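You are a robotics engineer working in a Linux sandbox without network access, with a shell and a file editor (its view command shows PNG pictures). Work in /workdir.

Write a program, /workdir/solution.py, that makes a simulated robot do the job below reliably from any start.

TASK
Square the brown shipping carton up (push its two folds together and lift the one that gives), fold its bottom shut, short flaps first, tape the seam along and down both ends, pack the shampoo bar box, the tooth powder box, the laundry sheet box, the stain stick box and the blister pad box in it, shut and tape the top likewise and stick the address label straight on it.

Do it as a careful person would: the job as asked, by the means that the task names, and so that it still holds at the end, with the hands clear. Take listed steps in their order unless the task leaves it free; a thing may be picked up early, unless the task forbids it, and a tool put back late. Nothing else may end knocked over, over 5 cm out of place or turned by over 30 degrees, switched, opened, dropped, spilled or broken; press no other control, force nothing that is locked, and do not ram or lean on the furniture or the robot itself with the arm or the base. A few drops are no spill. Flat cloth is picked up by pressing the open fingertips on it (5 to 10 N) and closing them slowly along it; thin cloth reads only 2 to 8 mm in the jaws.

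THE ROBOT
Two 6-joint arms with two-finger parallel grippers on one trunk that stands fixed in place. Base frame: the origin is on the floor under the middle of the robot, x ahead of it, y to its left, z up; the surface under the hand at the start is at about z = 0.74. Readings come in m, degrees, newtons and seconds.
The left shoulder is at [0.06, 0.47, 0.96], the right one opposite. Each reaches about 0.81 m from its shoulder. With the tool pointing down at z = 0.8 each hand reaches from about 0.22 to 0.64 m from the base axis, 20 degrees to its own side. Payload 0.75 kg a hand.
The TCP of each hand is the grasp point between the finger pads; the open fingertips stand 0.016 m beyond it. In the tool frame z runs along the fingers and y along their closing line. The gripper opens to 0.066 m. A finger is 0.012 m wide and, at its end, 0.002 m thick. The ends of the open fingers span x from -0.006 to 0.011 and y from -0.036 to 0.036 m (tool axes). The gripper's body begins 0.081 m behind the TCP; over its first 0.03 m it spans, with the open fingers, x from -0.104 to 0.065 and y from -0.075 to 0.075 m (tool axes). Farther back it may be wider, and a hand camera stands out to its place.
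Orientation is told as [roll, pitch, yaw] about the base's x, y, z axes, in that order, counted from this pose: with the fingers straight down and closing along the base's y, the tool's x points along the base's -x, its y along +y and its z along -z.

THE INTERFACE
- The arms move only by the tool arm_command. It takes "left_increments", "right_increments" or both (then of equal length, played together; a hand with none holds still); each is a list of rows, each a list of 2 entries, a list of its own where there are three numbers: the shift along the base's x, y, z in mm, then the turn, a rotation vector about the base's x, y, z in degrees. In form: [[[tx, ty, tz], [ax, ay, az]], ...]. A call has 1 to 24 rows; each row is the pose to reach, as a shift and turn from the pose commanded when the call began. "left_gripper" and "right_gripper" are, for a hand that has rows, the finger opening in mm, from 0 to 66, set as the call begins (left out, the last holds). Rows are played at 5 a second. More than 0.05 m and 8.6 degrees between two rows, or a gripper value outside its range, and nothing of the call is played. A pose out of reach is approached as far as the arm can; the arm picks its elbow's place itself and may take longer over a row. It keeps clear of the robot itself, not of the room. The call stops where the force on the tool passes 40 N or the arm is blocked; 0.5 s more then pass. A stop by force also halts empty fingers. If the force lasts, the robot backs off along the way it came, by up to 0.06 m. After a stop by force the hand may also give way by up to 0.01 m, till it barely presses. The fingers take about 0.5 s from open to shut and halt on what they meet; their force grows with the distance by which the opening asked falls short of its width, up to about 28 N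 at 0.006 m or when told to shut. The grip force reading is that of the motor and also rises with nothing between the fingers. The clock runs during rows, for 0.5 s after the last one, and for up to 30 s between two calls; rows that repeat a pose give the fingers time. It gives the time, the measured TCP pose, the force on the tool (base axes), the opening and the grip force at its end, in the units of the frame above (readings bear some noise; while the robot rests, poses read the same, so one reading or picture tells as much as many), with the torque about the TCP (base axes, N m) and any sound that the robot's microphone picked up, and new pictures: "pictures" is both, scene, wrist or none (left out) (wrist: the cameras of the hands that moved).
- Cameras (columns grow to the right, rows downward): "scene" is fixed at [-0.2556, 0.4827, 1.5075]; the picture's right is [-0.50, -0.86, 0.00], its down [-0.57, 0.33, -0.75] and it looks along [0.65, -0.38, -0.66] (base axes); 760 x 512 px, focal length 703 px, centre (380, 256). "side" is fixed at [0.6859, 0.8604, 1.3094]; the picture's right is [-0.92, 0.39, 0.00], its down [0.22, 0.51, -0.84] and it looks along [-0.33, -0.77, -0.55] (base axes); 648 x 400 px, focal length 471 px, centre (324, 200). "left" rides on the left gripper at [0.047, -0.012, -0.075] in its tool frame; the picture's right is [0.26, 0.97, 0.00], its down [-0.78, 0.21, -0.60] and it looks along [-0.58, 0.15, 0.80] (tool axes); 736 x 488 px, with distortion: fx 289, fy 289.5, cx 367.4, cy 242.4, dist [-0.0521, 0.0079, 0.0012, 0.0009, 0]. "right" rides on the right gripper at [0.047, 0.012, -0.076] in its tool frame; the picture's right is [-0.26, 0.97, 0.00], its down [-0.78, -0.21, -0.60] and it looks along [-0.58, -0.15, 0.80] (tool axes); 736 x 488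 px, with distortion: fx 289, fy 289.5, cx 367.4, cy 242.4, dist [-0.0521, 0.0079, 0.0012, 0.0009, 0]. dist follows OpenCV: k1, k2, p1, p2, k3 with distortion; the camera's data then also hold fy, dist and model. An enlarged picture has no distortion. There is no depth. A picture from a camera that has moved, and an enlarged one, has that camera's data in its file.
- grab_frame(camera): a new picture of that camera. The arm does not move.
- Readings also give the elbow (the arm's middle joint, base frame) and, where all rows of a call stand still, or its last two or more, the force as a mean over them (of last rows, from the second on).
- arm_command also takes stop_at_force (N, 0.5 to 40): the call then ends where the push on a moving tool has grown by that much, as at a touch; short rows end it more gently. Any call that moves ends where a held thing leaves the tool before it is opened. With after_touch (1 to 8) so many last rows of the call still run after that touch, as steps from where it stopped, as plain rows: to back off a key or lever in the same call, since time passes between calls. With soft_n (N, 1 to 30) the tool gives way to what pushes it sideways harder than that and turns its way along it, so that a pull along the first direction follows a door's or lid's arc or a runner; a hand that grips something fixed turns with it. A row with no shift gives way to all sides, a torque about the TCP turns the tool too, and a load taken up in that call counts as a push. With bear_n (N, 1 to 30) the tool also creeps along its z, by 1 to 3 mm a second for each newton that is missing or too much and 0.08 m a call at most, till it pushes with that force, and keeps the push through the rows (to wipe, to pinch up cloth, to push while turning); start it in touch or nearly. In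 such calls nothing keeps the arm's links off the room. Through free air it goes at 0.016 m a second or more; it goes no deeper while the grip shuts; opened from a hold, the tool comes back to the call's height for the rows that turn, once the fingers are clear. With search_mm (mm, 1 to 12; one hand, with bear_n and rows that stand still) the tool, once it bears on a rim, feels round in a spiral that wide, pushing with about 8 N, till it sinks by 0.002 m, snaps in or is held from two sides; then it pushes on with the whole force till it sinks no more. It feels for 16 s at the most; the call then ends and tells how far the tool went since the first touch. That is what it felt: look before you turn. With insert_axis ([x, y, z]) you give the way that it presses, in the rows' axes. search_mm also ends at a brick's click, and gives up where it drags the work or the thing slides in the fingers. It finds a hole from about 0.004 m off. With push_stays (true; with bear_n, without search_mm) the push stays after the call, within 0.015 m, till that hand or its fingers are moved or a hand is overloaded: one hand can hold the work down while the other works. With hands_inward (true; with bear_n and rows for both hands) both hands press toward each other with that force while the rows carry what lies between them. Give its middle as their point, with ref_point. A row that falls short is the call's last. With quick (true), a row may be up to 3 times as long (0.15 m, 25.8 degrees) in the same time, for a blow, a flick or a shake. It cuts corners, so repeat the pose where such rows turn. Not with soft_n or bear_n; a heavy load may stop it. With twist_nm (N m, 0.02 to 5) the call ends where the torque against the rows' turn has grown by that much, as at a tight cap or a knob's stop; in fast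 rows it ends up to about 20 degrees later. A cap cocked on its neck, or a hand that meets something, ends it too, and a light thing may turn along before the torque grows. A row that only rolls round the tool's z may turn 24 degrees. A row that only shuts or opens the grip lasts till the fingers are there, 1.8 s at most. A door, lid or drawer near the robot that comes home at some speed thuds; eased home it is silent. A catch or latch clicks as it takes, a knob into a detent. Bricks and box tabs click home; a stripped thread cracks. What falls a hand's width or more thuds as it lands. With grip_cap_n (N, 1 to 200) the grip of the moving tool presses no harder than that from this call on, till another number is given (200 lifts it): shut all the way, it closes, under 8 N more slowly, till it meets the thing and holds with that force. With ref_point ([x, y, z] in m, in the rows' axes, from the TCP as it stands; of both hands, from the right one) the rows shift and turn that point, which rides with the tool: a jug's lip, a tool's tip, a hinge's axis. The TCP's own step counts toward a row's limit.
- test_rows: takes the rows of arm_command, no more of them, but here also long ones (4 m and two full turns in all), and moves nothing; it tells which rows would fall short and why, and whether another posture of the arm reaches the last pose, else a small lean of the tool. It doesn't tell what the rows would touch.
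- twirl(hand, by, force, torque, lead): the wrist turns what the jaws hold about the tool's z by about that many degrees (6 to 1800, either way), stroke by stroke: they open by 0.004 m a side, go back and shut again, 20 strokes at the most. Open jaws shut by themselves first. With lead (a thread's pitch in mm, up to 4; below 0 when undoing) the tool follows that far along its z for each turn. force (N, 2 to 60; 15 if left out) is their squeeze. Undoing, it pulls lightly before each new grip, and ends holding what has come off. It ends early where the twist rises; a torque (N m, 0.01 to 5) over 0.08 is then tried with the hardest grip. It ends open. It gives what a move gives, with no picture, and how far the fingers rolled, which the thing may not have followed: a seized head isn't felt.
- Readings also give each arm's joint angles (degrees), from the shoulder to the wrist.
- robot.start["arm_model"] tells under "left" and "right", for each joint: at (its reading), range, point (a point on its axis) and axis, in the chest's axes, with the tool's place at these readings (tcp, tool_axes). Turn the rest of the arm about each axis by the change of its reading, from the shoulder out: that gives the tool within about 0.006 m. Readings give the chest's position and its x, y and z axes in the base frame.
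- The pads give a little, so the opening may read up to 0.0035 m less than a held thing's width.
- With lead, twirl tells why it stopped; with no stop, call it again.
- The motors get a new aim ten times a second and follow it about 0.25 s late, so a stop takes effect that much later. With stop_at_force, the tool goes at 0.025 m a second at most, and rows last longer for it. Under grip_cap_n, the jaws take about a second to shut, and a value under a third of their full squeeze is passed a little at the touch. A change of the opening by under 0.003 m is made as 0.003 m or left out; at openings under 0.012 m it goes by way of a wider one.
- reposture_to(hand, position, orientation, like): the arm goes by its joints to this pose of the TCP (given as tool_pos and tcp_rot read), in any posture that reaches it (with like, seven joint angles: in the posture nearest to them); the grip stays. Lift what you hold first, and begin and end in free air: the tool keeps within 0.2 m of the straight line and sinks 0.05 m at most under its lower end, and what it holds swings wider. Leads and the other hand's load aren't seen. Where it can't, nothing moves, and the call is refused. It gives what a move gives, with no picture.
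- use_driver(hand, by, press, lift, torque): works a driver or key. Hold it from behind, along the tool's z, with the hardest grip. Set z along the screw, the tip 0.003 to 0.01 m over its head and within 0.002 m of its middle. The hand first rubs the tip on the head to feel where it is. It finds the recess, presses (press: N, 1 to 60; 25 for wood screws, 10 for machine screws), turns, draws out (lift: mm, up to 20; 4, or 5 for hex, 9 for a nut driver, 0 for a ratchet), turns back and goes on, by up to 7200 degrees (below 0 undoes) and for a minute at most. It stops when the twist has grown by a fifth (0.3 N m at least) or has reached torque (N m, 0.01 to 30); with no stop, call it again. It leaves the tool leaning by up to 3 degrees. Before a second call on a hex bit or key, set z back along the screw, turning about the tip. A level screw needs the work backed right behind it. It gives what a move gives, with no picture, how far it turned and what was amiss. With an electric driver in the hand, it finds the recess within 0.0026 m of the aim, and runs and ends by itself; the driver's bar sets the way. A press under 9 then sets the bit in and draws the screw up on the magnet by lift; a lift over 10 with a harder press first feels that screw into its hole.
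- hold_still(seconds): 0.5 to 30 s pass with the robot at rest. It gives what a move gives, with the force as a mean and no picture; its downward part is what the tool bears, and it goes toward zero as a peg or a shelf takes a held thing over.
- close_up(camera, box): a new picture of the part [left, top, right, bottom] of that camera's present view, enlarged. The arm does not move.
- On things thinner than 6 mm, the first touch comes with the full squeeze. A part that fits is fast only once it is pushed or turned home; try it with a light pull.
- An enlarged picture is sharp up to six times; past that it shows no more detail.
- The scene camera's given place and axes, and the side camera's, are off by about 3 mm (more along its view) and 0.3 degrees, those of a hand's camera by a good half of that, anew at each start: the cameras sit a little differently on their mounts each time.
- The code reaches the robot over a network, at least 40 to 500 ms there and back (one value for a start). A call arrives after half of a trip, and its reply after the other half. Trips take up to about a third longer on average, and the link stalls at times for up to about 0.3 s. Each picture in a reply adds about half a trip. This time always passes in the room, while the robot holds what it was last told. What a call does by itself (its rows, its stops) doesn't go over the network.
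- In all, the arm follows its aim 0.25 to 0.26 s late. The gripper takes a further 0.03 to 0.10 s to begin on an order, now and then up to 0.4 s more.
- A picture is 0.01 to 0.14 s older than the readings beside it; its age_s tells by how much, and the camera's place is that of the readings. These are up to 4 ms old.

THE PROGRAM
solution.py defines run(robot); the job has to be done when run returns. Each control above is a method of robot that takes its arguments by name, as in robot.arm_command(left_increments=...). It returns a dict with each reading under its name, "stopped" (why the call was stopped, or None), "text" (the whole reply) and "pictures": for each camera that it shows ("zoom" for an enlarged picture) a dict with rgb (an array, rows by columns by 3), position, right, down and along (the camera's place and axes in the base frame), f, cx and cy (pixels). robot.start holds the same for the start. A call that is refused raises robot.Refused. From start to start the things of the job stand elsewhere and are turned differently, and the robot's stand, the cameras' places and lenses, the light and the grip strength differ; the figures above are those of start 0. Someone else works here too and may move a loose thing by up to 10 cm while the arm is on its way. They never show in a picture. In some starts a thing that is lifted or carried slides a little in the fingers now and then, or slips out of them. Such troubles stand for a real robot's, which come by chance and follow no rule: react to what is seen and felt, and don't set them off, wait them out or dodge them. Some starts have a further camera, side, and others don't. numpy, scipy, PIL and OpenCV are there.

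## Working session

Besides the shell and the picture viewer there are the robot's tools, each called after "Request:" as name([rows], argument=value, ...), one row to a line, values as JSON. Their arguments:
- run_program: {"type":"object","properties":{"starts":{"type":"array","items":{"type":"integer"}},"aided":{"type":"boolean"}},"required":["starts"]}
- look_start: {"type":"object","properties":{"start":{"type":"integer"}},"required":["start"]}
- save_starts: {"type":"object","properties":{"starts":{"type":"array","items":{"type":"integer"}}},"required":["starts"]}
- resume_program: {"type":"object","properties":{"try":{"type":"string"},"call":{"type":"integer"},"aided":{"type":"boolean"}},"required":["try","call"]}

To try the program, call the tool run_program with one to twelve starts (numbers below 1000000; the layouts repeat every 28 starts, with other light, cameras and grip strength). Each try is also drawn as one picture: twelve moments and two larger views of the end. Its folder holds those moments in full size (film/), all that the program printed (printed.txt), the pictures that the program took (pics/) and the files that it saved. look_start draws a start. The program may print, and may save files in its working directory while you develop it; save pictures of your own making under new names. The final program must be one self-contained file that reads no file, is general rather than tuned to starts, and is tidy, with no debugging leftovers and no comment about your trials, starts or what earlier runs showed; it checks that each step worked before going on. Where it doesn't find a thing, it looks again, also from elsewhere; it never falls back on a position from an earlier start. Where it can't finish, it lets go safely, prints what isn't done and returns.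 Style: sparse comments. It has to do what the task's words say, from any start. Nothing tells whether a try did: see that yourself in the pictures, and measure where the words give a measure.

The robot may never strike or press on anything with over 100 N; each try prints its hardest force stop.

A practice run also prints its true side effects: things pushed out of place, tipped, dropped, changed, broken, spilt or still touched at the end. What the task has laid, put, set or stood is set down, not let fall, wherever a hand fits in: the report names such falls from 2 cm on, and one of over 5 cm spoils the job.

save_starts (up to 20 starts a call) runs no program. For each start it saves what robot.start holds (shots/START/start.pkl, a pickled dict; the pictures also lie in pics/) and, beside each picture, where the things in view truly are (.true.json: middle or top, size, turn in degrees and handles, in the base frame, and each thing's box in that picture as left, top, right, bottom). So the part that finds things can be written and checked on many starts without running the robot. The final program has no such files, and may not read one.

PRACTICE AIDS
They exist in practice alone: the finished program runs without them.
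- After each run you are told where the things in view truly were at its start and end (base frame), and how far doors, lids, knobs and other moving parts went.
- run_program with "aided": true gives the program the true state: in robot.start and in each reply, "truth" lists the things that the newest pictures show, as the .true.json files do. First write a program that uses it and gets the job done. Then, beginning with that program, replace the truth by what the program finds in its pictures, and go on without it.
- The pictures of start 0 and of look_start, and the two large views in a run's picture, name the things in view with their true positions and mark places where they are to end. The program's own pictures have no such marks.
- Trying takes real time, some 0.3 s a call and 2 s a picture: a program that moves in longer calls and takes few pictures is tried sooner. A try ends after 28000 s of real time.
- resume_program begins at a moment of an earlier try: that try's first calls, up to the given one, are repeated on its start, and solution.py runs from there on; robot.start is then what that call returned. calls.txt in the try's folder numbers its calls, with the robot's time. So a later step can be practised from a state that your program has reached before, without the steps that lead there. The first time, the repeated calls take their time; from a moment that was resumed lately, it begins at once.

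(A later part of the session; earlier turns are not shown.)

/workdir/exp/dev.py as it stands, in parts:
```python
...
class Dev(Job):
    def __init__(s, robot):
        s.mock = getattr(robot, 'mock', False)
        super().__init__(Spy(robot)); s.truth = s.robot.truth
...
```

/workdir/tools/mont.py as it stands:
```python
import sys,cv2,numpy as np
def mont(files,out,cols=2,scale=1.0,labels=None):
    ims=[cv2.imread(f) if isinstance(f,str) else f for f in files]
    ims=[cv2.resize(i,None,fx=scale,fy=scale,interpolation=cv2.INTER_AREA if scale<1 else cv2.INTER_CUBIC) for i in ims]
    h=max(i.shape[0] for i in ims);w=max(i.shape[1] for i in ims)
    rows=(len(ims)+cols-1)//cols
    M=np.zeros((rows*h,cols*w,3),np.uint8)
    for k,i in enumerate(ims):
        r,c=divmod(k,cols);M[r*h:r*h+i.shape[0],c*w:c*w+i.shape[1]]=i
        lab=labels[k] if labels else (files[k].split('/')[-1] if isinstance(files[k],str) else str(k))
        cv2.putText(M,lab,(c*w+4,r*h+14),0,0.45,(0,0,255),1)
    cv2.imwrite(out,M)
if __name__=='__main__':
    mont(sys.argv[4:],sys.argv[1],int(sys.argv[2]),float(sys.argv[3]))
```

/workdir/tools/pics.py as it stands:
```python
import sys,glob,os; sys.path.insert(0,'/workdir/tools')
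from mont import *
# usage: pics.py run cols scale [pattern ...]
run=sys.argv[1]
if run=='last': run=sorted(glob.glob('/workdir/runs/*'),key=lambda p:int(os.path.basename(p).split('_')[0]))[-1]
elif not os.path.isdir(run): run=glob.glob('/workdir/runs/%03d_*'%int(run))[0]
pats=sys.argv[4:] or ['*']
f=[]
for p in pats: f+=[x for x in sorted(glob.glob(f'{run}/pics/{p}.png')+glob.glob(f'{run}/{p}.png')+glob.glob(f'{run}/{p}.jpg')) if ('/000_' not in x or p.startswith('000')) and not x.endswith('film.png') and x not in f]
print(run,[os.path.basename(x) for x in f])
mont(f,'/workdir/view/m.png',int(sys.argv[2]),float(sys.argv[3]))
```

Request:
run_program(starts=[11,12,9,23], aided=true)

```text
start 11: the program ran to its end; ended at 56 s after 39 calls; force stops 0; side effects: wj carton front bottom is still touched; wj gun is still touched; picture: runs/013_start11/film.png
truly, at the start (base frame, m): brown shipping carton middle [0.503, 0.155, 0.742], turned -90.0 degrees; shampoo bar box middle [0.362, 0.343, 0.757], turned 88.0 degrees; brown shipping carton inside top [0.458, 0.155, 0.828], turned -90.0 degrees; tooth powder box middle [0.376, 0.525, 0.758], turned -56.0 degrees; laundry sheet box middle [0.483, 0.38, 0.755], turned -88.0 degrees; stain stick box middle [0.604, 0.411, 0.756], turned 93.0 degrees; blister pad box middle [0.733, 0.414, 0.753], turned -45.0 degrees; address label middle [0.613, -0.38, 0.815], turned -90.0 degrees; brown shipping carton back bottom flap middle [0.409, -0.015, 0.752], turned to 0.0 degrees (shut 90.0, open 0.0); brown shipping carton right bottom flap middle [0.413, -0.05, 0.745], turned to -0.0 degrees (shut 90.0, open 0.0); brown shipping carton left bottom flap middle [0.413, 0.19, 0.749], turned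 to 0.0 degrees (shut 90.0, open 0.0); brown shipping carton back wall middle [0.503, -0.015, 0.752], turned to 178.0 degrees (shut 90.0, open 0.0); brown shipping carton front bottom flap middle [0.409, 0.155, 0.742], turned to 0.0 degrees (shut 90.0, open 0.0); brown shipping carton left wall middle [0.503, 0.19, 0.749], turned to 2.0 degrees (shut 90.0, open 0.0); brown shipping carton back top flap middle [0.597, -0.015, 0.752], turned to 0.0 degrees (shut 90.0, open 0.0); red tape gun middle [0.517, -0.241, 0.769], turned 10.0 degrees
truly, at the end (base frame, m): brown shipping carton middle [0.527, 0.148, 0.742], turned -91.0 degrees; shampoo bar box middle [0.362, 0.343, 0.757], turned 88.0 degrees; brown shipping carton inside top [0.483, 0.148, 0.829], turned -91.0 degrees; tooth powder box middle [0.376, 0.525, 0.758], turned -56.0 degrees; laundry sheet box middle [0.483, 0.38, 0.755], turned -88.0 degrees; stain stick box middle [0.604, 0.411, 0.756], turned 93.0 degrees; blister pad box middle [0.733, 0.414, 0.753], turned -45.0 degrees; address label middle [0.613, -0.38, 0.815], turned -90.0 degrees; brown shipping carton front bottom flap middle [0.433, 0.149, 0.742], turned to -0.0 degrees (shut 90.0, open 0.0); red tape gun middle [0.518, -0.261, 0.769], turned 5.0 degrees; brown shipping carton left bottom flap middle [0.438, 0.184, 0.749], turned to -0.2 degrees (shut 90.0, open 0.0); brown shipping carton back bottom flap middle [0.431, -0.021, 0.752], turned to 0.0 degrees (shut 90.0, open 0.0); brown shipping carton right wall middle [0.525, -0.058, 0.745], turned to 2.0 degrees (shut 90.0, open 0.0); brown shipping carton left wall middle [0.528, 0.183, 0.749], turned to 2.0 degrees (shut 90.0, open 0.0); brown shipping carton right bottom flap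 middle [0.435, -0.056, 0.745], turned to -0.0 degrees (shut 90.0, open 0.0); brown shipping carton back wall middle [0.525, -0.022, 0.752], turned to 178.0 degrees (shut 90.0, open 0.0)
truly, parts that move: brown shipping carton back bottom flap turns from 90 (shut) to 0 (open) degrees: 0 at the start, 0 to 0 on the way, 0 at the end; brown shipping carton right bottom flap turns from 90 (shut) to 0 (open) degrees: -0 at the start, -0 to -0 on the way, -0 at the end; brown shipping carton left bottom flap turns from 90 (shut) to 0 (open) degrees: 0 at the start, -0.2 to 0 on the way, -0.2 at the end; brown shipping carton back wall turns from 90 (shut) to 0 (open) degrees: 178 at the start, 175.4 to 178 on the way, 178 at the end; brown shipping carton front bottom flap turns from 90 (shut) to 0 (open) degrees: 0 at the start, 0 to 0 on the way, -0 at the end; brown shipping carton left wall turns from 90 (shut) to 0 (open) degrees: 2 at the start, 2 to 2 on the way, 2 at the end; brown shipping carton back top flap turns from 90 (shut) to 0 (open) degrees: 0 at the start, 0 to 0 on the way, 0 at the end; brown shipping carton left top flap turns from 90 (shut) to 0 (open) degrees: 0 at the start, 0 to 0 on the way, 0 at the end

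start 12: the program ran to its end; ended at 51 s after 39 calls; force stops 0; side effects: wj carton left bottom is still touched; wj carton front bottom is still touched; picture: runs/013_start12/film.png
truly, at the start (base frame, m): brown shipping carton middle [0.463, 0.098, 0.742], turned -92.0 degrees; shampoo bar box middle [0.571, 0.346, 0.757], turned -37.0 degrees; brown shipping carton inside top [0.418, 0.1, 0.828], turned -92.0 degrees; tooth powder box middle [0.416, 0.4, 0.758], turned -170.0 degrees; laundry sheet box middle [0.71, 0.352, 0.755], turned 110.0 degrees; stain stick box middle [0.655, 0.18, 0.756], turned 49.0 degrees; blister pad box middle [0.606, 0.454, 0.753], turned -45.0 degrees; address label middle [0.613, -0.43, 0.815], turned -90.0 degrees; brown shipping carton back bottom flap middle [0.362, -0.068, 0.752], turned to 0.0 degrees (shut 90.0, open 0.0); brown shipping carton back wall middle [0.456, -0.072, 0.752], turned to 178.0 degrees (shut 90.0, open 0.0); brown shipping carton front bottom flap middle [0.369, 0.102, 0.742], turned to 0.0 degrees (shut 90.0, open 0.0); brown shipping carton left bottom flap middle [0.375, 0.137, 0.749], turned to 0.0 degrees (shut 90.0, open 0.0); brown shipping carton back top flap middle [0.55, -0.076, 0.752], turned to 0.0 degrees (shut 90.0, open 0.0); brown shipping carton left wall middle [0.464, 0.133, 0.749], turned to 2.0 degrees (shut 90.0, open 0.0); brown shipping carton front top flap middle [0.557, 0.094, 0.742], turned to 0.0 degrees (shut 90.0, open 0.0); brown shipping carton left top flap middle [0.554, 0.129, 0.749], turned to 0.0 degrees (shut 90.0, open 0.0)
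truly, at the end (base frame, m): brown shipping carton middle [0.488, 0.083, 0.742], turned -89.0 degrees; shampoo bar box middle [0.571, 0.346, 0.757], turned -37.0 degrees; brown shipping carton inside top [0.443, 0.082, 0.829], turned -89.0 degrees; tooth powder box middle [0.416, 0.4, 0.758], turned -170.0 degrees; laundry sheet box middle [0.71, 0.352, 0.755], turned 110.0 degrees; stain stick box middle [0.664, 0.18, 0.756], turned 55.0 degrees; blister pad box middle [0.606, 0.454, 0.753], turned -45.0 degrees; address label middle [0.613, -0.43, 0.815], turned -90.0 degrees; brown shipping carton front bottom flap middle [0.394, 0.082, 0.742], turned to -0.0 degrees (shut 90.0, open 0.0); brown shipping carton left bottom flap middle [0.398, 0.117, 0.749], turned to 0.0 degrees (shut 90.0, open 0.0); red tape gun middle [0.547, -0.295, 0.769], turned 2.0 degrees; brown shipping carton back bottom flap middle [0.397, -0.088, 0.752], turned to 0.0 degrees (shut 90.0, open 0.0); brown shipping carton right wall middle [0.491, -0.122, 0.745], turned to 2.0 degrees (shut 90.0, open 0.0); brown shipping carton left wall middle [0.487, 0.118, 0.749], turned to 2.0 degrees (shut 90.0, open 0.0); brown shipping carton right bottom flap middle [0.401, -0.123, 0.745], turned to -0.0 degrees (shut 90.0, open 0.0); brown shipping carton back wall middle [0.491, -0.087, 0.752], turned to 178.0 degrees (shut 90.0, open 0.0)
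truly, parts that move: brown shipping carton back bottom flap turns from 90 (shut) to 0 (open) degrees: 0 at the start, 0 to 0 on the way, 0 at the end; brown shipping carton back wall turns from 90 (shut) to 0 (open) degrees: 178 at the start, 178 to 178 on the way, 178 at the end; brown shipping carton front bottom flap turns from 90 (shut) to 0 (open) degrees: 0 at the start, 0 to 0 on the way, -0 at the end; brown shipping carton left bottom flap turns from 90 (shut) to 0 (open) degrees: 0 at the start, -0.4 to 0 on the way, 0 at the end; brown shipping carton back top flap turns from 90 (shut) to 0 (open) degrees: 0 at the start, 0 to 0 on the way, 0 at the end; brown shipping carton left wall turns from 90 (shut) to 0 (open) degrees: 2 at the start, 2 to 2 on the way, 2 at the end; brown shipping carton front top flap turns from 90 (shut) to 0 (open) degrees: 0 at the start, 0 to 0 on the way, 0 at the end; brown shipping carton left top flap turns from 90 (shut) to 0 (open) degrees: 0 at the start, 0 to 0 on the way, 0 at the end

start 9: the program ran to its end; ended at 53 s after 39 calls; force stops 2, the hardest at 42 N; side effects: wj carton back bottom is still touched; picture: runs/013_start9/film.png
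truly, at the start (base frame, m): brown shipping carton middle [0.447, 0.091, 0.742], turned -94.0 degrees; shampoo bar box middle [0.374, 0.376, 0.757], turned -178.0 degrees; brown shipping carton inside top [0.402, 0.095, 0.828], turned -94.0 degrees; tooth powder box middle [0.51, 0.356, 0.758], turned -23.0 degrees; laundry sheet box middle [0.598, 0.466, 0.755], turned 5.0 degrees; stain stick box middle [0.545, 0.561, 0.756], turned -170.0 degrees; blister pad box middle [0.732, 0.308, 0.753], turned -6.0 degrees; address label middle [0.538, -0.456, 0.815], turned -97.0 degrees; brown shipping carton back bottom flap middle [0.34, -0.071, 0.752], turned to 0.0 degrees (shut 90.0, open 0.0); brown shipping carton right bottom flap middle [0.341, -0.106, 0.745], turned to -0.0 degrees (shut 90.0, open 0.0); brown shipping carton front bottom flap middle [0.353, 0.098, 0.742], turned to 0.0 degrees (shut 90.0, open 0.0); brown shipping carton back wall middle [0.434, -0.078, 0.752], turned to 178.0 degrees (shut 90.0, open 0.0); brown shipping carton left bottom flap middle [0.36, 0.133, 0.749], turned to 0.0 degrees (shut 90.0, open 0.0); brown shipping carton left wall middle [0.449, 0.126, 0.749], turned to 2.0 degrees (shut 90.0, open 0.0); brown shipping carton back top flap middle [0.527, -0.085, 0.752], turned to 0.0 degrees (shut 90.0, open 0.0); brown shipping carton front top flap middle [0.54, 0.084, 0.742], turned to 0.0 degrees (shut 90.0, open 0.0)
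truly, at the end (base frame, m): brown shipping carton middle [0.474, 0.061, 0.742], turned -96.0 degrees; shampoo bar box middle [0.374, 0.376, 0.757], turned -178.0 degrees; brown shipping carton inside top [0.43, 0.066, 0.828], turned -96.0 degrees; tooth powder box middle [0.51, 0.356, 0.758], turned -23.0 degrees; laundry sheet box middle [0.598, 0.466, 0.755], turned 5.0 degrees; stain stick box middle [0.545, 0.561, 0.756], turned -170.0 degrees; blister pad box middle [0.732, 0.308, 0.753], turned -6.0 degrees; address label middle [0.538, -0.456, 0.815], turned -97.0 degrees; brown shipping carton front bottom flap middle [0.381, 0.07, 0.742], turned to 0.9 degrees (shut 90.0, open 0.0); brown shipping carton left bottom flap middle [0.388, 0.105, 0.749], turned to -0.8 degrees (shut 90.0, open 0.0); brown shipping carton back bottom flap middle [0.364, -0.099, 0.751], turned to 0.4 degrees (shut 90.0, open 0.0); brown shipping carton right wall middle [0.454, -0.143, 0.745], turned to 2.0 degrees (shut 90.0, open 0.0); brown shipping carton right bottom flap middle [0.365, -0.134, 0.745], turned to -0.1 degrees (shut 90.0, open 0.0); brown shipping carton left wall middle [0.477, 0.096, 0.749], turned to 2.0 degrees (shut 90.0, open 0.0); brown shipping carton back wall middle [0.458, -0.108, 0.752], turned to 178.0 degrees (shut 90.0, open 0.0); brown shipping carton right top flap middle [0.544, -0.151, 0.745], turned to -0.0 degrees (shut 90.0, open 0.0)
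truly, parts that move: brown shipping carton back bottom flap turns from 90 (shut) to 0 (open) degrees: 0 at the start, 0 to 3.1 on the way, 0.4 at the end; brown shipping carton right bottom flap turns from 90 (shut) to 0 (open) degrees: -0 at the start, -2.6 to -0 on the way, -0.1 at the end; brown shipping carton front bottom flap turns from 90 (shut) to 0 (open) degrees: 0 at the start, 0 to 1.2 on the way, 0.9 at the end; brown shipping carton back wall turns from 90 (shut) to 0 (open) degrees: 178 at the start, 178 to 178 on the way, 178 at the end; brown shipping carton left bottom flap turns from 90 (shut) to 0 (open) degrees: 0 at the start, -0.8 to 0 on the way, -0.8 at the end; brown shipping carton left wall turns from 90 (shut) to 0 (open) degrees: 2 at the start, 2 to 2 on the way, 2 at the end; brown shipping carton back top flap turns from 90 (shut) to 0 (open) degrees: 0 at the start, 0 to 0 on the way, 0 at the end; brown shipping carton front top flap turns from 90 (shut) to 0 (open) degrees: 0 at the start, 0 to 0 on the way, 0 at the end

start 23: the program ran to its end; ended at 56 s after 46 calls; force stops 0; side effects: wj carton left is still touched; wj gun is still touched; picture: runs/013_start23/film.png
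truly, at the start (base frame, m): brown shipping carton middle [0.492, 0.143, 0.742], turned -91.0 degrees; shampoo bar box middle [0.3, 0.195, 0.757], turned -110.0 degrees; brown shipping carton inside top [0.448, 0.144, 0.828], turned -91.0 degrees; tooth powder box middle [0.34, 0.46, 0.758], turned -67.0 degrees; laundry sheet box middle [0.441, 0.515, 0.755], turned 105.0 degrees; stain stick box middle [0.641, 0.31, 0.756], turned 14.0 degrees; blister pad box middle [0.385, 0.315, 0.753], turned 166.0 degrees; address label middle [0.431, -0.468, 0.815], turned -82.0 degrees; label feeder middle [0.457, -0.464, 0.777], turned -82.0 degrees; brown shipping carton left bottom flap middle [0.403, 0.18, 0.749], turned to 0.0 degrees (shut 90.0, open 0.0); brown shipping carton left wall middle [0.493, 0.178, 0.749], turned to 2.0 degrees (shut 90.0, open 0.0); red tape gun middle [0.44, -0.284, 0.769], turned -3.0 degrees; brown shipping carton front bottom flap middle [0.398, 0.145, 0.742], turned to 0.0 degrees (shut 90.0, open 0.0); brown shipping carton left top flap middle [0.583, 0.176, 0.749], turned to 0.0 degrees (shut 90.0, open 0.0); brown shipping carton front top flap middle [0.586, 0.141, 0.742], turned to 0.0 degrees (shut 90.0, open 0.0)
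truly, at the end (base frame, m): brown shipping carton middle [0.494, 0.141, 0.742], turned -91.0 degrees; shampoo bar box middle [0.3, 0.195, 0.757], turned -110.0 degrees; brown shipping carton inside top [0.45, 0.142, 0.828], turned -91.0 degrees; tooth powder box middle [0.34, 0.46, 0.758], turned -67.0 degrees; laundry sheet box middle [0.441, 0.515, 0.755], turned 105.0 degrees; stain stick box middle [0.641, 0.31, 0.756], turned 14.0 degrees; blister pad box middle [0.385, 0.315, 0.753], turned 166.0 degrees; address label middle [0.431, -0.468, 0.815], turned -82.0 degrees; brown shipping carton left wall middle [0.495, 0.176, 0.749], turned to 2.0 degrees (shut 90.0, open 0.0); brown shipping carton front top flap middle [0.588, 0.139, 0.742], turned to 0.0 degrees (shut 90.0, open 0.0); brown shipping carton left top flap middle [0.585, 0.174, 0.749], turned to 0.0 degrees (shut 90.0, open 0.0); brown shipping carton front bottom flap middle [0.4, 0.143, 0.742], turned to 0.0 degrees (shut 90.0, open 0.0); brown shipping carton left bottom flap middle [0.405, 0.179, 0.749], turned to 0.0 degrees (shut 90.0, open 0.0); red tape gun middle [0.348, -0.022, 0.994], turned 35.0 degrees; brown shipping carton back wall middle [0.49, -0.029, 0.752], turned to 178.0 degrees (shut 90.0, open 0.0); brown shipping carton back top flap middle [0.584, -0.031, 0.752], turned to 0.0 degrees (shut 90.0, open 0.0)
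truly, parts that move: brown shipping carton left bottom flap turns from 90 (shut) to 0 (open) degrees: 0 at the start, 0 to 0 on the way, 0 at the end; brown shipping carton left wall turns from 90 (shut) to 0 (open) degrees: 2 at the start, 2 to 2 on the way, 2 at the end; brown shipping carton front bottom flap turns from 90 (shut) to 0 (open) degrees: 0 at the start, 0 to 0 on the way, 0 at the end; brown shipping carton left top flap turns from 90 (shut) to 0 (open) degrees: 0 at the start, 0 to 0 on the way, 0 at the end; brown shipping carton front top flap turns from 90 (shut) to 0 (open) degrees: 0 at the start, 0 to 0 on the way, 0 at the end; brown shipping carton right bottom flap turns from 90 (shut) to 0 (open) degrees: -0 at the start, -0 to -0 on the way, -0 at the end; brown shipping carton back bottom flap turns from 90 (shut) to 0 (open) degrees: 0 at the start, 0 to 0 on the way, 0 at the end; brown shipping carton back wall turns from 90 (shut) to 0 (open) degrees: 178 at the start, 178 to 178 on the way, 178 at the end
```

```bash
cd /workdir && for r in runs/013_start11 runs/013_start23; do echo $r; cut -c1-260 $r/log.txt; done; ls runs/013_start23/pics | head -60
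```

```text
runs/013_start11
10:02:40 11
[1]  t=2.7 rt=5  | l [329 141 958] d=[-0.6 1.2 -1.9] r=[0.2 0.2 0.0] F=[-4 4 -1] w=65.9 q=[53 1 113 -8 40 63] | r [331 -141 956] d=[1.1 -0.4 -3.9] r=[-0.5 0.1 -0.5] F=[5 6 0] w=65.9 q=[45 -2 120 24 28 4]
[4]  t=7.1 rt=18  | l [270 320 940] d=[-0.0 -0.4 -0.0] r=[-0.4 -0.0 -0.2] F=[5 2 -3] w=65.9 q=[-6 -20 162 87 59 -28] | r [271 -320 938] d=[1.1 0.4 -2.2] r=[-0.2 -0.1 -0.0] F=[3 0 -1] w=65.9 q=[-11 -7 157 82 72 -41]
[7]  t=10.1 rt=27  | l [470 282 938] d=[-0.2 1.6 -1.9] r=[0.1 0.4 -0.0] F=[-7 0 1] w=65.9 q=[5 25 92 51 79 -7] | r [469 -281 936] d=[-1.4 -0.5 -3.8] r=[-0.5 0.2 -0.0] F=[-7 -1 0] w=65.9 q=[2 29 93 61 84 -20]
[11]  t=17.5 rt=50  | l [520 380 940] d=[0.5 -0.2 -0.4] r=[-0.1 -0.6 0.2] F=[9 2 -2] w=65.9 q=[-11 24 102 71 71 123] | r [520 -380 938] d=[-0.2 0.1 -1.8] r=[0.5 -0.4 0.1] F=[8 -3 -4] w=65.9 q=[-13 28 103 78 77 119]
cal [0.0, 0.0, 0.0] 0.0 1 [[0.0, 0.0, 0.0, 0.0, 0.0, 0.0], [0.0, 0.0, 0.0, 0.0, 0.0, 0.0]]
[15]  t=28.0 rt=85  | l [357 129 897] d=[0.3 1.0 -1.6] r=[-0.1 -0.0 -0.2] F=[4 -6 -4] w=65.9 q=[59 10 130 63 -26 47] | r [494 -167 871] d=[1.0 -1.0 -3.7] r=[-0.3 -0.4 -0.3] F=[-5 -4 0] w=65.9 q=[29 34 79 20 58 -71]
[16]  t=30.1 rt=92  | l [356 130 789] d=[-0.4 1.8 -1.6] r=[0.1 0.1 0.2] F=[-2 4 5] w=65.9 q=[59 31 130 39 -39 75] | r [492 -151 765] d=[-1.4 7.3 0.5] r=[0.2 -0.8 1.0] F=[-5 -1 5] w=65.9 q=[30 45 80 24 46 -77]
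[17]  t=30.9 rt=97  | l [356 128 790] d=[-0.9 -0.3 -0.2] r=[-0.1 -0.1 0.0] F=[-1 1 -7] w=65.9 q=[59 30 130 39 -39 75] | r [493 -158 766] d=[-0.4 -0.2 1.0] r=[-0.0 -0.1 -0.2] F=[8 6 -3] w=65.9 q=[29 45 81 24 46 -76]
[18]  t=31.9 rt=100  | l [356 127 791] d=[-0.5 -1.0 0.2] r=[0.0 0.2 0.0] F=[-1 2 -6] w=65.9 q=[59 30 130 40 -39 75] | r [493 -159 764] d=[-0.1 -0.6 -0.8] r=[-0.0 0.0 0.0] F=[-7 -1 5] w=65.9 q=[29 45 81 24 46 -77]
[19] touch t=33.8 rt=108  | l [357 127 775] d=[0.4 -1.2 1.9] r=[-0.1 0.2 0.0] F=[-4 4 6] w=65.9 q=[59 34 129 37 -41 78] | r [495 -157 757] d=[2.0 1.1 10.1] r=[0.6 0.0 0.2] F=[-16 -10 23] w=65.9 q=[29 46 80 25 46 -78]
dz -0.004038312334615712 -0.0017842925148889854
[20]  t=35.3 rt=114  | l [357 128 785] d=[0.4 -0.8 0.5] r=[0.1 0.3 0.0] F=[2 -5 -9] w=65.9 q=[59 31 130 39 -39 76] | r [496 -162 762] d=[3.1 -4.4 -0.9] r=[-0.1 0.1 -0.6] F=[9 6 -5] w=65.9 q=[29 45 81 24 46 -76]
[21]  t=36.6 rt=120  | l [363 124 783] d=[0.1 -0.7 0.6] r=[-0.1 0.0 -0.5] F=[-4 4 4] w=65.9 q=[58 32 128 37 -39 76] | r [496 -157 757] d=[2.9 -2.7 0.3] r=[0.2 -0.4 -0.4] F=[-7 -4 6] w=65.9 q=[29 46 80 25 45 -77]
[22]  t=37.5 rt=124  | l [364 125 782] d=[0.7 0.9 -0.1] r=[-0.2 0.1 0.7] F=[-2 4 5] w=65.9 q=[59 33 128 39 -39 76] | r [496 -156 757] d=[2.6 -2.3 0.0] r=[-0.3 0.2 -0.2] F=[-7 -4 6] w=65.8 q=[29 46 79 24 46 -76]
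[23]  t=38.5 rt=128  | l [363 124 782] d=[-0.0 -0.4 -0.2] r=[0.3 -0.0 -0.2] F=[1 -3 -3] w=65.9 q=[58 33 128 38 -39 75] | r [493 -155 757] d=[0.2 -0.6 0.3] r=[0.3 -0.1 -0.5] F=[8 3 -3] w=65.9 q=[30 46 80 25 45 -76]
[24] meet t=40.6 rt=139  | l [381 113 782] d=[-1.2 -0.6 -0.4] r=[0.0 0.0 -0.3] F=[-3 5 4] w=65.9 q=[57 34 124 38 -37 74]
[25] truth bw=178.0 lw=2.0 rw=2.0 C [0.513, 0.153, 0.742] -92.0 0 gun [0.518, -0.259, 0.769] 5.0 0
[26] scan t=43.1 rt=153  | l [396 103 778] d=[-1.7 -1.8 0.1] r=[-0.0 -0.1 -0.4] F=[-4 5 5] w=65.9 q=[56 36 120 38 -35 73]
[27] truth bw=178.0 lw=2.0 rw=2.0 C [0.523, 0.149, 0.742] -91.0 0 gun [0.518, -0.259, 0.769] 5.0 0
[28] pin t=44.9 rt=163  | l [399 100 777] d=[1.4 -4.3 6.2] r=[-0.6 -0.6 -0.6] F=[-6 6 11] w=65.3 q=[55 37 119 36 -36 74]
[29] truth bw=178.0 lw=2.0 rw=2.0 C [0.526, 0.147, 0.742] -91.0 0 gun [0.518, -0.259, 0.769] 5.0 0
[30] at fold t=47.2 rt=176  | r [508 -151 757] d=[-2.5 -1.4 1.4] r=[-0.2 0.7 -0.5] F=[-12 -8 12] w=65.9 q=[29 49 74 23 49 -74]
[31] lift t=48.6 rt=186  | r [510 -150 765] d=[-1.0 -3.2 -6.1] r=[-0.1 0.4 -0.6] F=[4 1 -6] w=65.9 q=[29 48 74 23 50 -74]
[32] truth bw=175.4 lw=2.0 rw=4.6 C [0.527, 0.148, 0.742] -91.0 0 gun [0.518, -0.259, 0.769] 5.0 0
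[33] lift t=50.6 rt=196  | r [510 -144 790] d=[-1.6 -1.4 -4.0] r=[-0.1 0.3 -0.2] F=[1 1 -5] w=65.9 q=[30 46 73 22 53 -72]
[34] truth bw=178.0 lw=2.0 rw=2.0 C [0.527, 0.148, 0.742] -91.0 0 gun [0.518, -0.259, 0.769] 5.0 0
[35] off t=52.7 rt=208  | r [507 -184 792] d=[-3.1 3.5 -2.0] r=[0.3 -0.1 0.3] F=[9 6 -3] w=65.9 q=[26 42 81 24 50 -79]
[36] truth bw=178.0 lw=2.0 rw=2.0 C [0.527, 0.148, 0.742] -91.0 0 gun [0.518, -0.261, 0.769] 5.0 0
[37] truth bw=178.0 lw=2.0 rw=2.0 C [0.527, 0.148, 0.742] -91.0 0 gun [0.518, -0.261, 0.769] 5.0 0
[39] truth bw=178.0 lw=2.0 rw=2.0 C [0.527, 0.148, 0.742] -91.0 0 gun [0.518, -0.261, 0.769] 5.0 0
runs/013_start23
10:02:40 23
[1]  t=3.6 rt=7  | l [330 140 958] d=[-0.1 -0.5 -1.9] r=[0.3 0.0 -0.1] F=[1 0 3] w=66.0 q=[52 1 112 -4 41 54] | r [329 -141 958] d=[-0.6 -0.5 -1.6] r=[0.1 0.6 -0.1] F=[6 5 0] w=66.0 q=[45 -2 119 24 31 4]
[4]  t=7.4 rt=19  | l [270 320 940] d=[0.4 -0.5 0.4] r=[-0.2 -0.1 -0.2] F=[6 2 -2] w=66.0 q=[-7 -19 160 84 61 -28] | r [268 -320 938] d=[-1.5 0.1 -1.6] r=[0.2 0.4 0.0] F=[4 0 -3] w=66.0 q=[-11 -8 157 80 72 -40]
[7]  t=9.9 rt=27  | l [468 280 939] d=[-1.9 -0.2 -1.1] r=[-0.0 -0.0 -0.1] F=[-8 2 -1] w=66.0 q=[5 27 90 51 82 -9] | r [468 -279 938] d=[-2.2 1.2 -1.7] r=[0.4 0.3 -0.0] F=[-8 -1 1] w=66.0 q=[3 30 92 60 86 -20]
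[11]  t=16.6 rt=47  | l [520 380 939] d=[0.2 -0.2 -0.9] r=[-0.2 -0.0 0.2] F=[5 1 -4] w=66.0 q=[-11 26 100 70 74 123] | r [520 -380 940] d=[0.1 0.5 0.1] r=[0.1 -0.2 -0.3] F=[4 0 -3] w=66.0 q=[-13 28 101 76 77 120]
cal [0.0, 0.0, 0.0] 0.0 1 [[0.0, 0.0, 0.0, 0.0, 0.0, 0.0], [0.0, 0.0, 0.0, 0.0, 0.0, 0.0]]
[15]  t=25.2 rt=77  | l [492 143 868] d=[0.7 -0.4 -0.1] r=[0.1 0.2 0.1] F=[-9 7 0] w=66.0 q=[36 36 73 3 61 -15] | r [401 -300 1000] d=[0.7 0.2 0.4] r=[0.4 0.3 -0.1] F=[4 1 -2] w=66.0 q=[26 5 95 0 80 26]
[16] reposture t=27.3 rt=83  | r [366 -300 895] d=[-0.0 -0.0 -0.0] r=[0.0 0.0 0.0] F=[4 6 -3] w=66.0 q=[46 -3 139 -69 33 106]
[17]  t=28.7 rt=88  | l [490 143 778] d=[-1.3 -0.6 -0.3] r=[0.2 0.3 -0.3] F=[0 0 3] w=66.0 q=[36 44 77 3 49 -16] | r [363 -299 817] d=[-1.2 -0.0 0.9] r=[-0.0 0.1 0.0] F=[2 1 3] w=66.0 q=[46 13 143 -101 31 143]
[18]  t=29.4 rt=90  | r [366 -299 815] d=[1.9 0.2 -0.8] r=[0.3 -0.2 -0.2] F=[-4 -4 3] w=66.0 q=[46 13 143 -102 31 145]
[19]  t=30.3 rt=93  | r [363 -300 816] d=[-0.8 -0.5 -0.1] r=[0.1 -0.2 -0.3] F=[4 3 -6] w=66.0 q=[46 13 143 -101 31 144]
[20] truth bw=178.0 lw=2.0 rw=2.0 C [0.492, 0.143, 0.742] -91.0 0 gun [0.44, -0.284, 0.769] -3.0 0
[21]  t=32.1 rt=102  | l [492 141 766] d=[-0.2 -1.8 5.9] r=[-0.1 0.1 -0.6] F=[-7 7 15] w=66.0 q=[36 46 77 4 47 -16] | r [363 -298 766] d=[-1.5 0.9 0.2] r=[-0.2 0.1 0.3] F=[-2 -2 4] w=66.0 q=[47 25 142 -117 35 162]
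[22]  t=32.9 rt=105  | r [365 -299 766] d=[0.8 -0.0 -0.1] r=[0.0 -0.3 -0.1] F=[-3 -2 3] w=66.0 q=[46 25 142 -118 35 163]
[23]  t=34.6 rt=115  | r [367 -302 766] d=[2.6 -3.3 -0.2] r=[0.4 -0.6 -1.0] F=[-2 -2 4] w=21.6 q=[46 25 142 -118 35 164]
[24] lift t=37.0 rt=129  | r [364 -301 884] d=[-0.3 -2.3 -1.6] r=[-0.4 0.1 -0.5] F=[2 0 -10] w=21.6 q=[46 -2 141 -73 32 111]
[25] truth bw=178.0 lw=2.0 rw=2.0 C [0.493, 0.142, 0.742] -91.0 0 gun [0.443, -0.267, 0.87] 0.0 18
[26] truth bw=178.0 lw=2.0 rw=2.0 C [0.493, 0.142, 0.742] -91.0 0 gun [0.443, -0.267, 0.87] 0.0 18
[27]  t=38.5 rt=142  | r [363 -299 963] d=[-1.1 -0.3 -2.6] r=[-0.4 0.4 0.0] F=[1 2 -10] w=21.6 q=[46 -13 133 -50 41 83]
[28] reposture t=41.1 rt=160  | r [440 -60 1061] d=[-0.0 -0.0 -0.0] r=[0.0 0.0 0.0] F=[-6 -6 -4] w=21.6 q=[41 10 94 42 28 87]
[29]  t=42.3 rt=166  | r [441 -58 997] d=[-0.8 -0.9 -3.8] r=[0.0 1.2 -0.4] F=[0 0 0] w=21.6 q=[41 14 100 61 21 66]
[30]  t=43.0 rt=171  | r [443 -57 1001] d=[1.1 -0.0 0.6] r=[0.1 0.2 -0.2] F=[3 2 -9] w=21.6 q=[41 14 100 61 21 65]
[31]  t=43.8 rt=175  | r [442 -58 1001] d=[0.9 -0.5 0.1] r=[-0.1 -0.2 0.0] F=[8 6 -7] w=21.6 q=[41 14 100 61 21 65]
[32] truth bw=178.0 lw=2.0 rw=2.0 C [0.494, 0.142, 0.742] -91.0 0 gun [0.492, -0.019, 0.951] 32.0 104
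[33] truth bw=178.0 lw=2.0 rw=2.0 C [0.494, 0.142, 0.742] -91.0 0 gun [0.492, -0.019, 0.951] 32.0 104
[34] truth bw=178.0 lw=2.0 rw=2.0 C [0.494, 0.142, 0.742] -91.0 0 gun [0.492, -0.019, 0.951] 32.0 104
[35] press t=46.6 rt=197  | r [441 -56 953] d=[-0.9 1.1 5.0] r=[0.0 -1.3 0.5] F=[2 0 4] w=21.6 q=[41 18 104 86 18 37]
[36] truth bw=178.0 lw=2.0 rw=2.0 C [0.494, 0.141, 0.742] -91.0 0 gun [0.488, -0.015, 0.906] 34.0 104
[37] roll t=49.0 rt=214  | r [383 -57 953] d=[1.6 -0.3 4.5] r=[0.2 -0.7 0.1] F=[7 6 -4] w=21.6 q=[47 12 114 104 13 24]
[38] truth bw=178.0 lw=2.0 rw=2.0 C [0.494, 0.141, 0.742] -91.0 0 gun [0.43, -0.016, 0.906] 34.0 105
[39] roll t=51.1 rt=227  | r [340 -57 960] d=[0.8 0.0 4.0] r=[0.3 -0.8 -0.1] F=[6 6 -4] w=21.6 q=[51 7 118 92 11 41]
[40] truth bw=178.0 lw=2.0 rw=2.0 C [0.494, 0.141, 0.742] -91.0 0 gun [0.383, -0.017, 0.908] 37.0 106
[41] truth bw=178.0 lw=2.0 rw=2.0 C [0.494, 0.141, 0.742] -91.0 0 gun [0.383, -0.017, 0.908] 37.0 106
[42] raise t=53.4 rt=243  | r [319 -58 994] d=[-0.4 -0.8 -3.9] r=[-0.3 0.6 -0.3] F=[1 4 -8] w=21.6 q=[54 1 118 53 12 83]
[43] truth bw=178.0 lw=2.0 rw=2.0 C [0.494, 0.141, 0.742] -91.0 0 gun [0.364, -0.021, 0.942] 37.0 106
[44] raise t=55.6 rt=256  | r [300 -56 1044] d=[0.8 0.8 -3.8] r=[-0.4 0.9 -0.4] F=[3 3 -8] w=21.6 q=[57 -5 114 24 18 115]
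[45] truth bw=178.0 lw=2.0 rw=2.0 C [0.494, 0.141, 0.742] -91.0 0 gun [0.348, -0.022, 0.993] 35.0 106
[46] truth bw=178.0 lw=2.0 rw=2.0 C [0.494, 0.141, 0.742] -91.0 0 gun [0.348, -0.022, 0.993] 35.0 106
000_left.json
000_left.png
000_right.json
000_right.png
000_scene.json
000_scene.png
000_side.json
000_side.png
002_left.json
002_left.png
003_right.json
003_right.png
006_left.json
006_left.png
007_right.json
007_right.png
009_left.json
009_left.png
010_right.json
010_right.png
014_left.json
014_left.png
015_right.json
015_right.png
024_right.json
024_right.png
030_right.json
030_right.png
031_zoom.json
031_zoom.png
039_right.json
039_right.png
040_zoom.json
040_zoom.png
041_zoom.json
041_zoom.png
043_zoom.json
043_zoom.png
046_zoom.json
046_zoom.png
048_zoom.json
048_zoom.png
049_right.json
049_right.png
051_zoom.json
051_zoom.png
054_zoom.json
054_zoom.png
055_zoom.json
055_zoom.png
```

View /workdir/runs/013_start23/film.png

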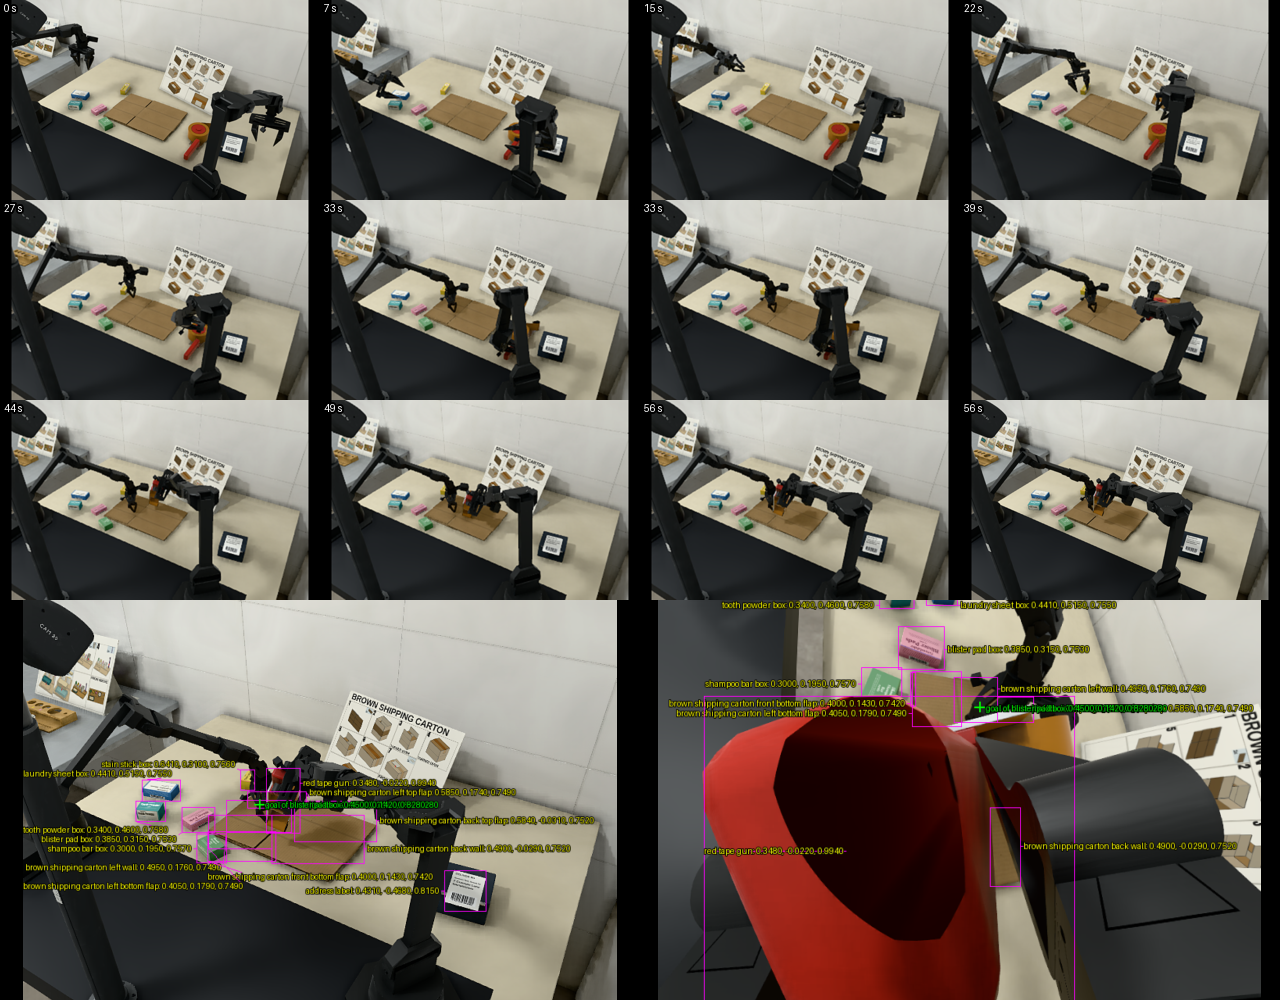

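```bash
cd /workdir && sed -i "s/s.mock = getattr(robot, 'mock', False)/s.mock = getattr(robot, 'mock', False) is True/" exp/dev.py && python3 tools/pics.py runs/013_start23 3 0.6 '03[01]_*' '04*' '05*'
```

```text
runs/013_start23 ['030_right.png', '031_zoom.png', '040_zoom.png', '041_zoom.png', '043_zoom.png', '046_zoom.png', '048_zoom.png', '049_right.png', '051_zoom.png', '054_zoom.png', '055_zoom.png']
```

View /workdir/view/m.png

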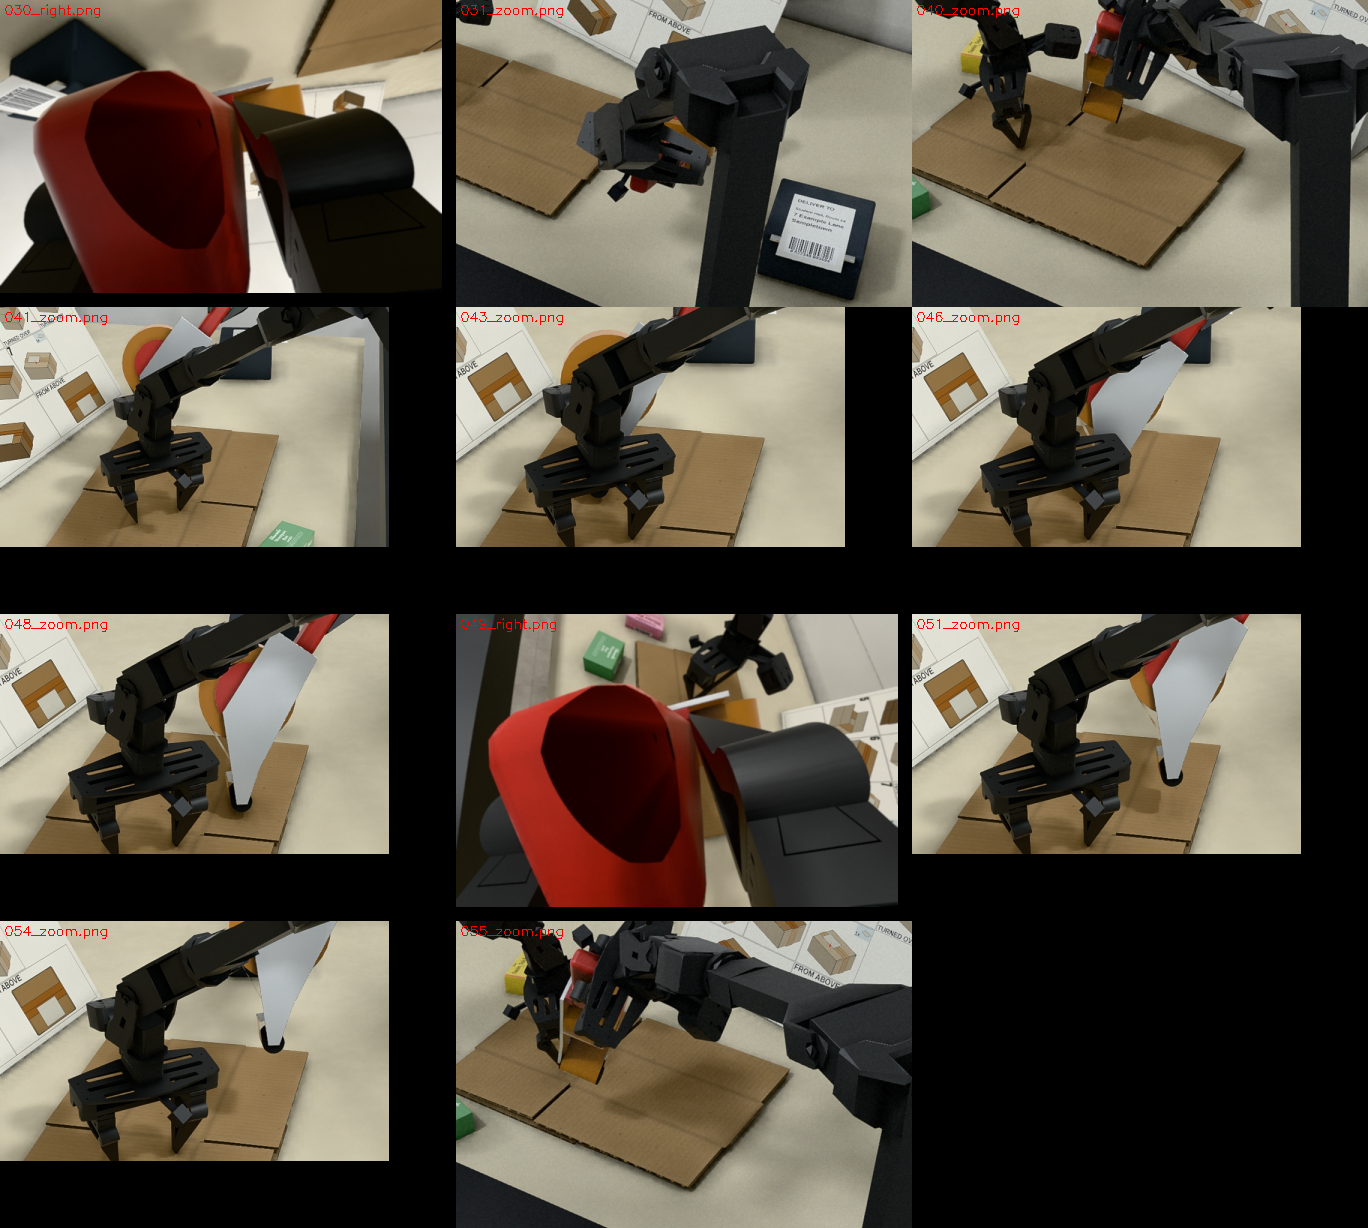

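```bash
cd /workdir && ls runs; for f in exp/e2.py exp/e3.py exp/e4.py; do echo "## $f"; cat $f; done
```

```text
003_start7
004_start8
005_start0
006_start0
007_start3
008_start12
008_start23
009_start11
009_start12
010_start11
010_start12
011_start11
012_start11
012_start22
012_start23
012_start9
013_start11
013_start12
013_start23
013_start9
## exp/e2.py
def run(robot):
    d=Dev(robot); d.cams=robot.start['pictures']; log(time.strftime('%H:%M:%S'))
    C=d.truth['C']; c0=vec(*C['centre'][:2],0.74); e=toward(C['yaw']); a=np.cross(Z,e)
    def tool(sign,dip):
        z=sign*e*np.cos(np.radians(dip))-Z*np.sin(np.radians(dip))
        return aim(z,np.cross(z,-a))
    def at(tip,R): return Pose(tip-R@vec(0,0,0.016),R)
    fl=c0-0.12*e; h=c0+0.12*e; fr=h+0.168*e
    RL=tool(1,70); RR=tool(-1,80)
    d.go(left=at(fl-0.045*e+0.1*Z,RL),right=at(fr+0.015*e+0.1*Z,RR),tag='over',lg=0,rg=0,quiet=True)
    L=at(fl-0.045*e+0.02*Z,RL); R=at(fr+0.015*e+0.02*Z,RR)
    d.go(left=L,right=R,tag='near',step=0.02,quiet=True)
    d.settle(left=L.moved(-0.012*Z),right=R.moved(-0.012*Z),tag='low',quiet=True)
    d.settle(left=L.moved(-0.024*Z),right=R.moved(-0.015*Z),tag='low')
    R=at(fr-0.035*e+0.005*Z,tool(-1,65))
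    d.settle(right=R,tag='shift',step=0.01)
    for k in range(6):
        d.go(left=d.cmd['left'].moved(0.003*e),right=d.cmd['right'].moved(-0.008*e),tag='in',step=0.004,pictures='scene')
        d.parts()
        if d.last['stopped'] or d.truth['C left wall']['now']>10: break
    d.zoom('scene',c0+0.05*Z,0.2)
    log(time.strftime('%H:%M:%S'))
## exp/e3.py
def at(tip,R,y=0): return Pose(tip-R@vec(0,y,0.016),R)
def run(robot):
    d=Dev(robot); log(time.strftime('%H:%M:%S'))
    C=d.truth['C']; c0=vec(*C['centre'][:2],0.74); e=toward(C['yaw']); a=np.cross(Z,e)
    fl=c0-0.12*e; h=c0+0.12*e; fr=h+0.168*e
    def tool(sign,dip):
        z=sign*e*np.cos(np.radians(dip))-Z*np.sin(np.radians(dip))
        return aim(z,np.cross(z,-a))
    if c0[1]<0.12:
        RL=tool(1,88); RR=tool(-1,80)
        d.go(left=at(fl-0.075*e+0.1*Z,RL),right=at(fr+0.02*e+0.1*Z,RR),tag='over',lg=0,rg=0,quiet=True)
        L=at(fl-0.075*e+0.02*Z,RL); R=at(fr+0.02*e+0.02*Z,RR)
        d.go(left=L,right=R,tag='near',step=0.02,quiet=True)
        d.settle(left=L.moved(-0.012*Z),right=R.moved(-0.012*Z),tag='low',quiet=True)
        t=d.touch(HANDS,0.016)
        dz=(t['right']@vec(0,0,0.016))[2]-0.74; log('dz',dz)
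        d.go(left=d.cmd['left'].moved(0.003*Z),right=d.cmd['right'].moved(0.012*Z),tag='up')
        d.settle(right=at(fr+0.01*e+(dz+0.003)*Z,RR),tag='up')
        d.settle(right=at(fr-0.055*e+(dz+0.003)*Z,RR),tag='shift',step=0.01)
        d.settle(right=at(fr-0.04*e+(dz+0.003)*Z,RR),tag='shift',step=0.01)
        R=at(fr-0.04*e+(dz+0.002)*Z,tool(-1,52))
        d.settle(right=R,tag='tilt',step=0.01,turn=4,n=2)
        R=R.moved(-0.025*e)
        d.settle(right=R,tag='in',step=0.01)
        for k in range(8):
            err=R.p-d.pose('right').p; err-=e*(err@e)
            d.go(left=d.cmd['left'].moved(0.002*e),right=d.cmd['right'].moved(-0.007*e+0.7*err),tag='in',step=0.005,pictures='scene')
            d.parts()
            if d.last['stopped'] or d.truth['C left wall']['now']>10: break
        d.zoom('scene',c0+0.05*Z,0.2)
    else:
        z=toward(heading(a)+35,38)
        p=c0+0.095*e-0.137*a
        R=d.jump('right',[Pose(p+0.18*Z,aim(z,Z)),Pose(p+0.18*Z,aim(z,-Z))],flip=False).R
        y=0.033*(-np.sign(R[2,1]))
        log(to_rpy(R),y)
        d.go(right=at(p-0.02*a+0.1*Z,R,y),tag='over')
        d.go(right=at(p-0.02*a+0.02*Z,R,y),tag='near',step=0.02)
        d.settle(right=at(p-0.02*a+0.008*Z,R,y),tag='near')
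        z0=d.touch(['right'],0.018)['right'].p[2]
        P=at(p-0.02*a,R,y); P.p[2]=z0+0.0055
        d.go(right=d.cmd['right'].moved(0.014*Z),tag='up')
        d.settle(right=P,n=2,tag='hover')
        d.grab('right')
        for k in range(8):
            P=P.moved(0.011*a)
            d.settle(right=P,tag='in',step=0.005,pictures='both' if k%2 else 'scene'); d.parts()
        d.zoom('scene',c0+0.05*Z,0.2)
## exp/e4.py
def calib(d):
    C=d.truth['C']; c0=vec(*C['centre'][:2],0.74); e=toward(C['yaw']); mid=c0+0.085*e
    rng=np.random.default_rng(5)
    cam={'left':(vec(.047,-.012,-.075),unit([-.58,.15,.8])),'right':(vec(.047,.012,-.076),unit([-.58,-.15,.8]))}
    def sample(h):
        sg=1 if h=='left' else -1
        while True:
            p=vec(rng.uniform(0.27,0.52),mid[1]+sg*rng.uniform(0.14,0.3),rng.uniform(0.9,1.1))
            z=toward(heading(mid-p)+rng.uniform(-40,40),rng.uniform(35,100))
            R=rot(z,rng.uniform(-70,70))@aim(z,np.cross(Z,toward(heading(mid-p))))
            P=Pose(p,R); v=R.T@(mid-P@cam[h][0])
            if unit(v)@unit(cam[h][1]+vec(0.25,0,0.2))<0.93: continue
            q=d.q(h); ok=True
            for s in np.linspace(0,1,20):
                q2,m=d.chain[h].solve(d.cmd[h].blend(P,s),q)
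                if m<12 and s>0.2 or q2[4]<20: ok=False;break
                q=q2
            if ok: return P
    for k in range(12):
        d.go(left=sample('left'),right=sample('right'),pictures='wrist',quiet=True,step=0.04,turn=8)
        for j in range(2):
            d.go(**{h:Pose(d.cmd[h].p+rng.normal(0,0.012,3),from_rotvec(rng.normal(0,2,3))@d.cmd[h].R) for h in HANDS},quiet=True,step=0.01)
    pickle.dump(d.rec,open('rec.pkl','wb'))
def gun(d):
    G=d.truth['red tape gun']; g=Pose([*G['centre'][:2],0.769],rot(Z,G['yaw']))
    P=Pose(g@vec(-0.055,-0.019,-0.008),aim(-Z,-g.R[:,1]))
    d.jump('right',P.moved(0.15*Z),flip=False)
    d.settle(right=P.moved(0.05*Z),pictures='wrist')
    d.settle(right=P,step=0.01,pictures='wrist')
    d.go(rg=0,hold=3,pictures='wrist')
    d.go(right=d.cmd['right'].moved(0.12*Z),step=0.015,pictures='both'); log(d.truth['red tape gun'])
    d.zoom('scene',g.p+0.1*Z,0.15); log(d.truth['red tape gun'])
    T=Pose([0.5,-0.05,1.05],aim(toward(55),toward(55+90)))
    d.go(right=[d.cmd['right'].moved(0.1*Z),Pose([0.42,-0.2,1.05],aim(-Z,toward(-130))),Pose([0.42,-0.2,1.05],aim(-Z,toward(145)))],quiet=True)
    d.go(right=T,pictures='both',turn=5); log(d.truth['red tape gun'])
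    d.zoom('scene',T.p-0.1*Z,0.15); d.zoom('side',T.p-0.1*Z,0.15);log(d.truth['red tape gun'])
def run(robot):
    d=Dev(robot); log(time.strftime('%H:%M:%S'))
    (gun if layout(robot)==23 else calib)(d)
    log(time.strftime('%H:%M:%S'))
```

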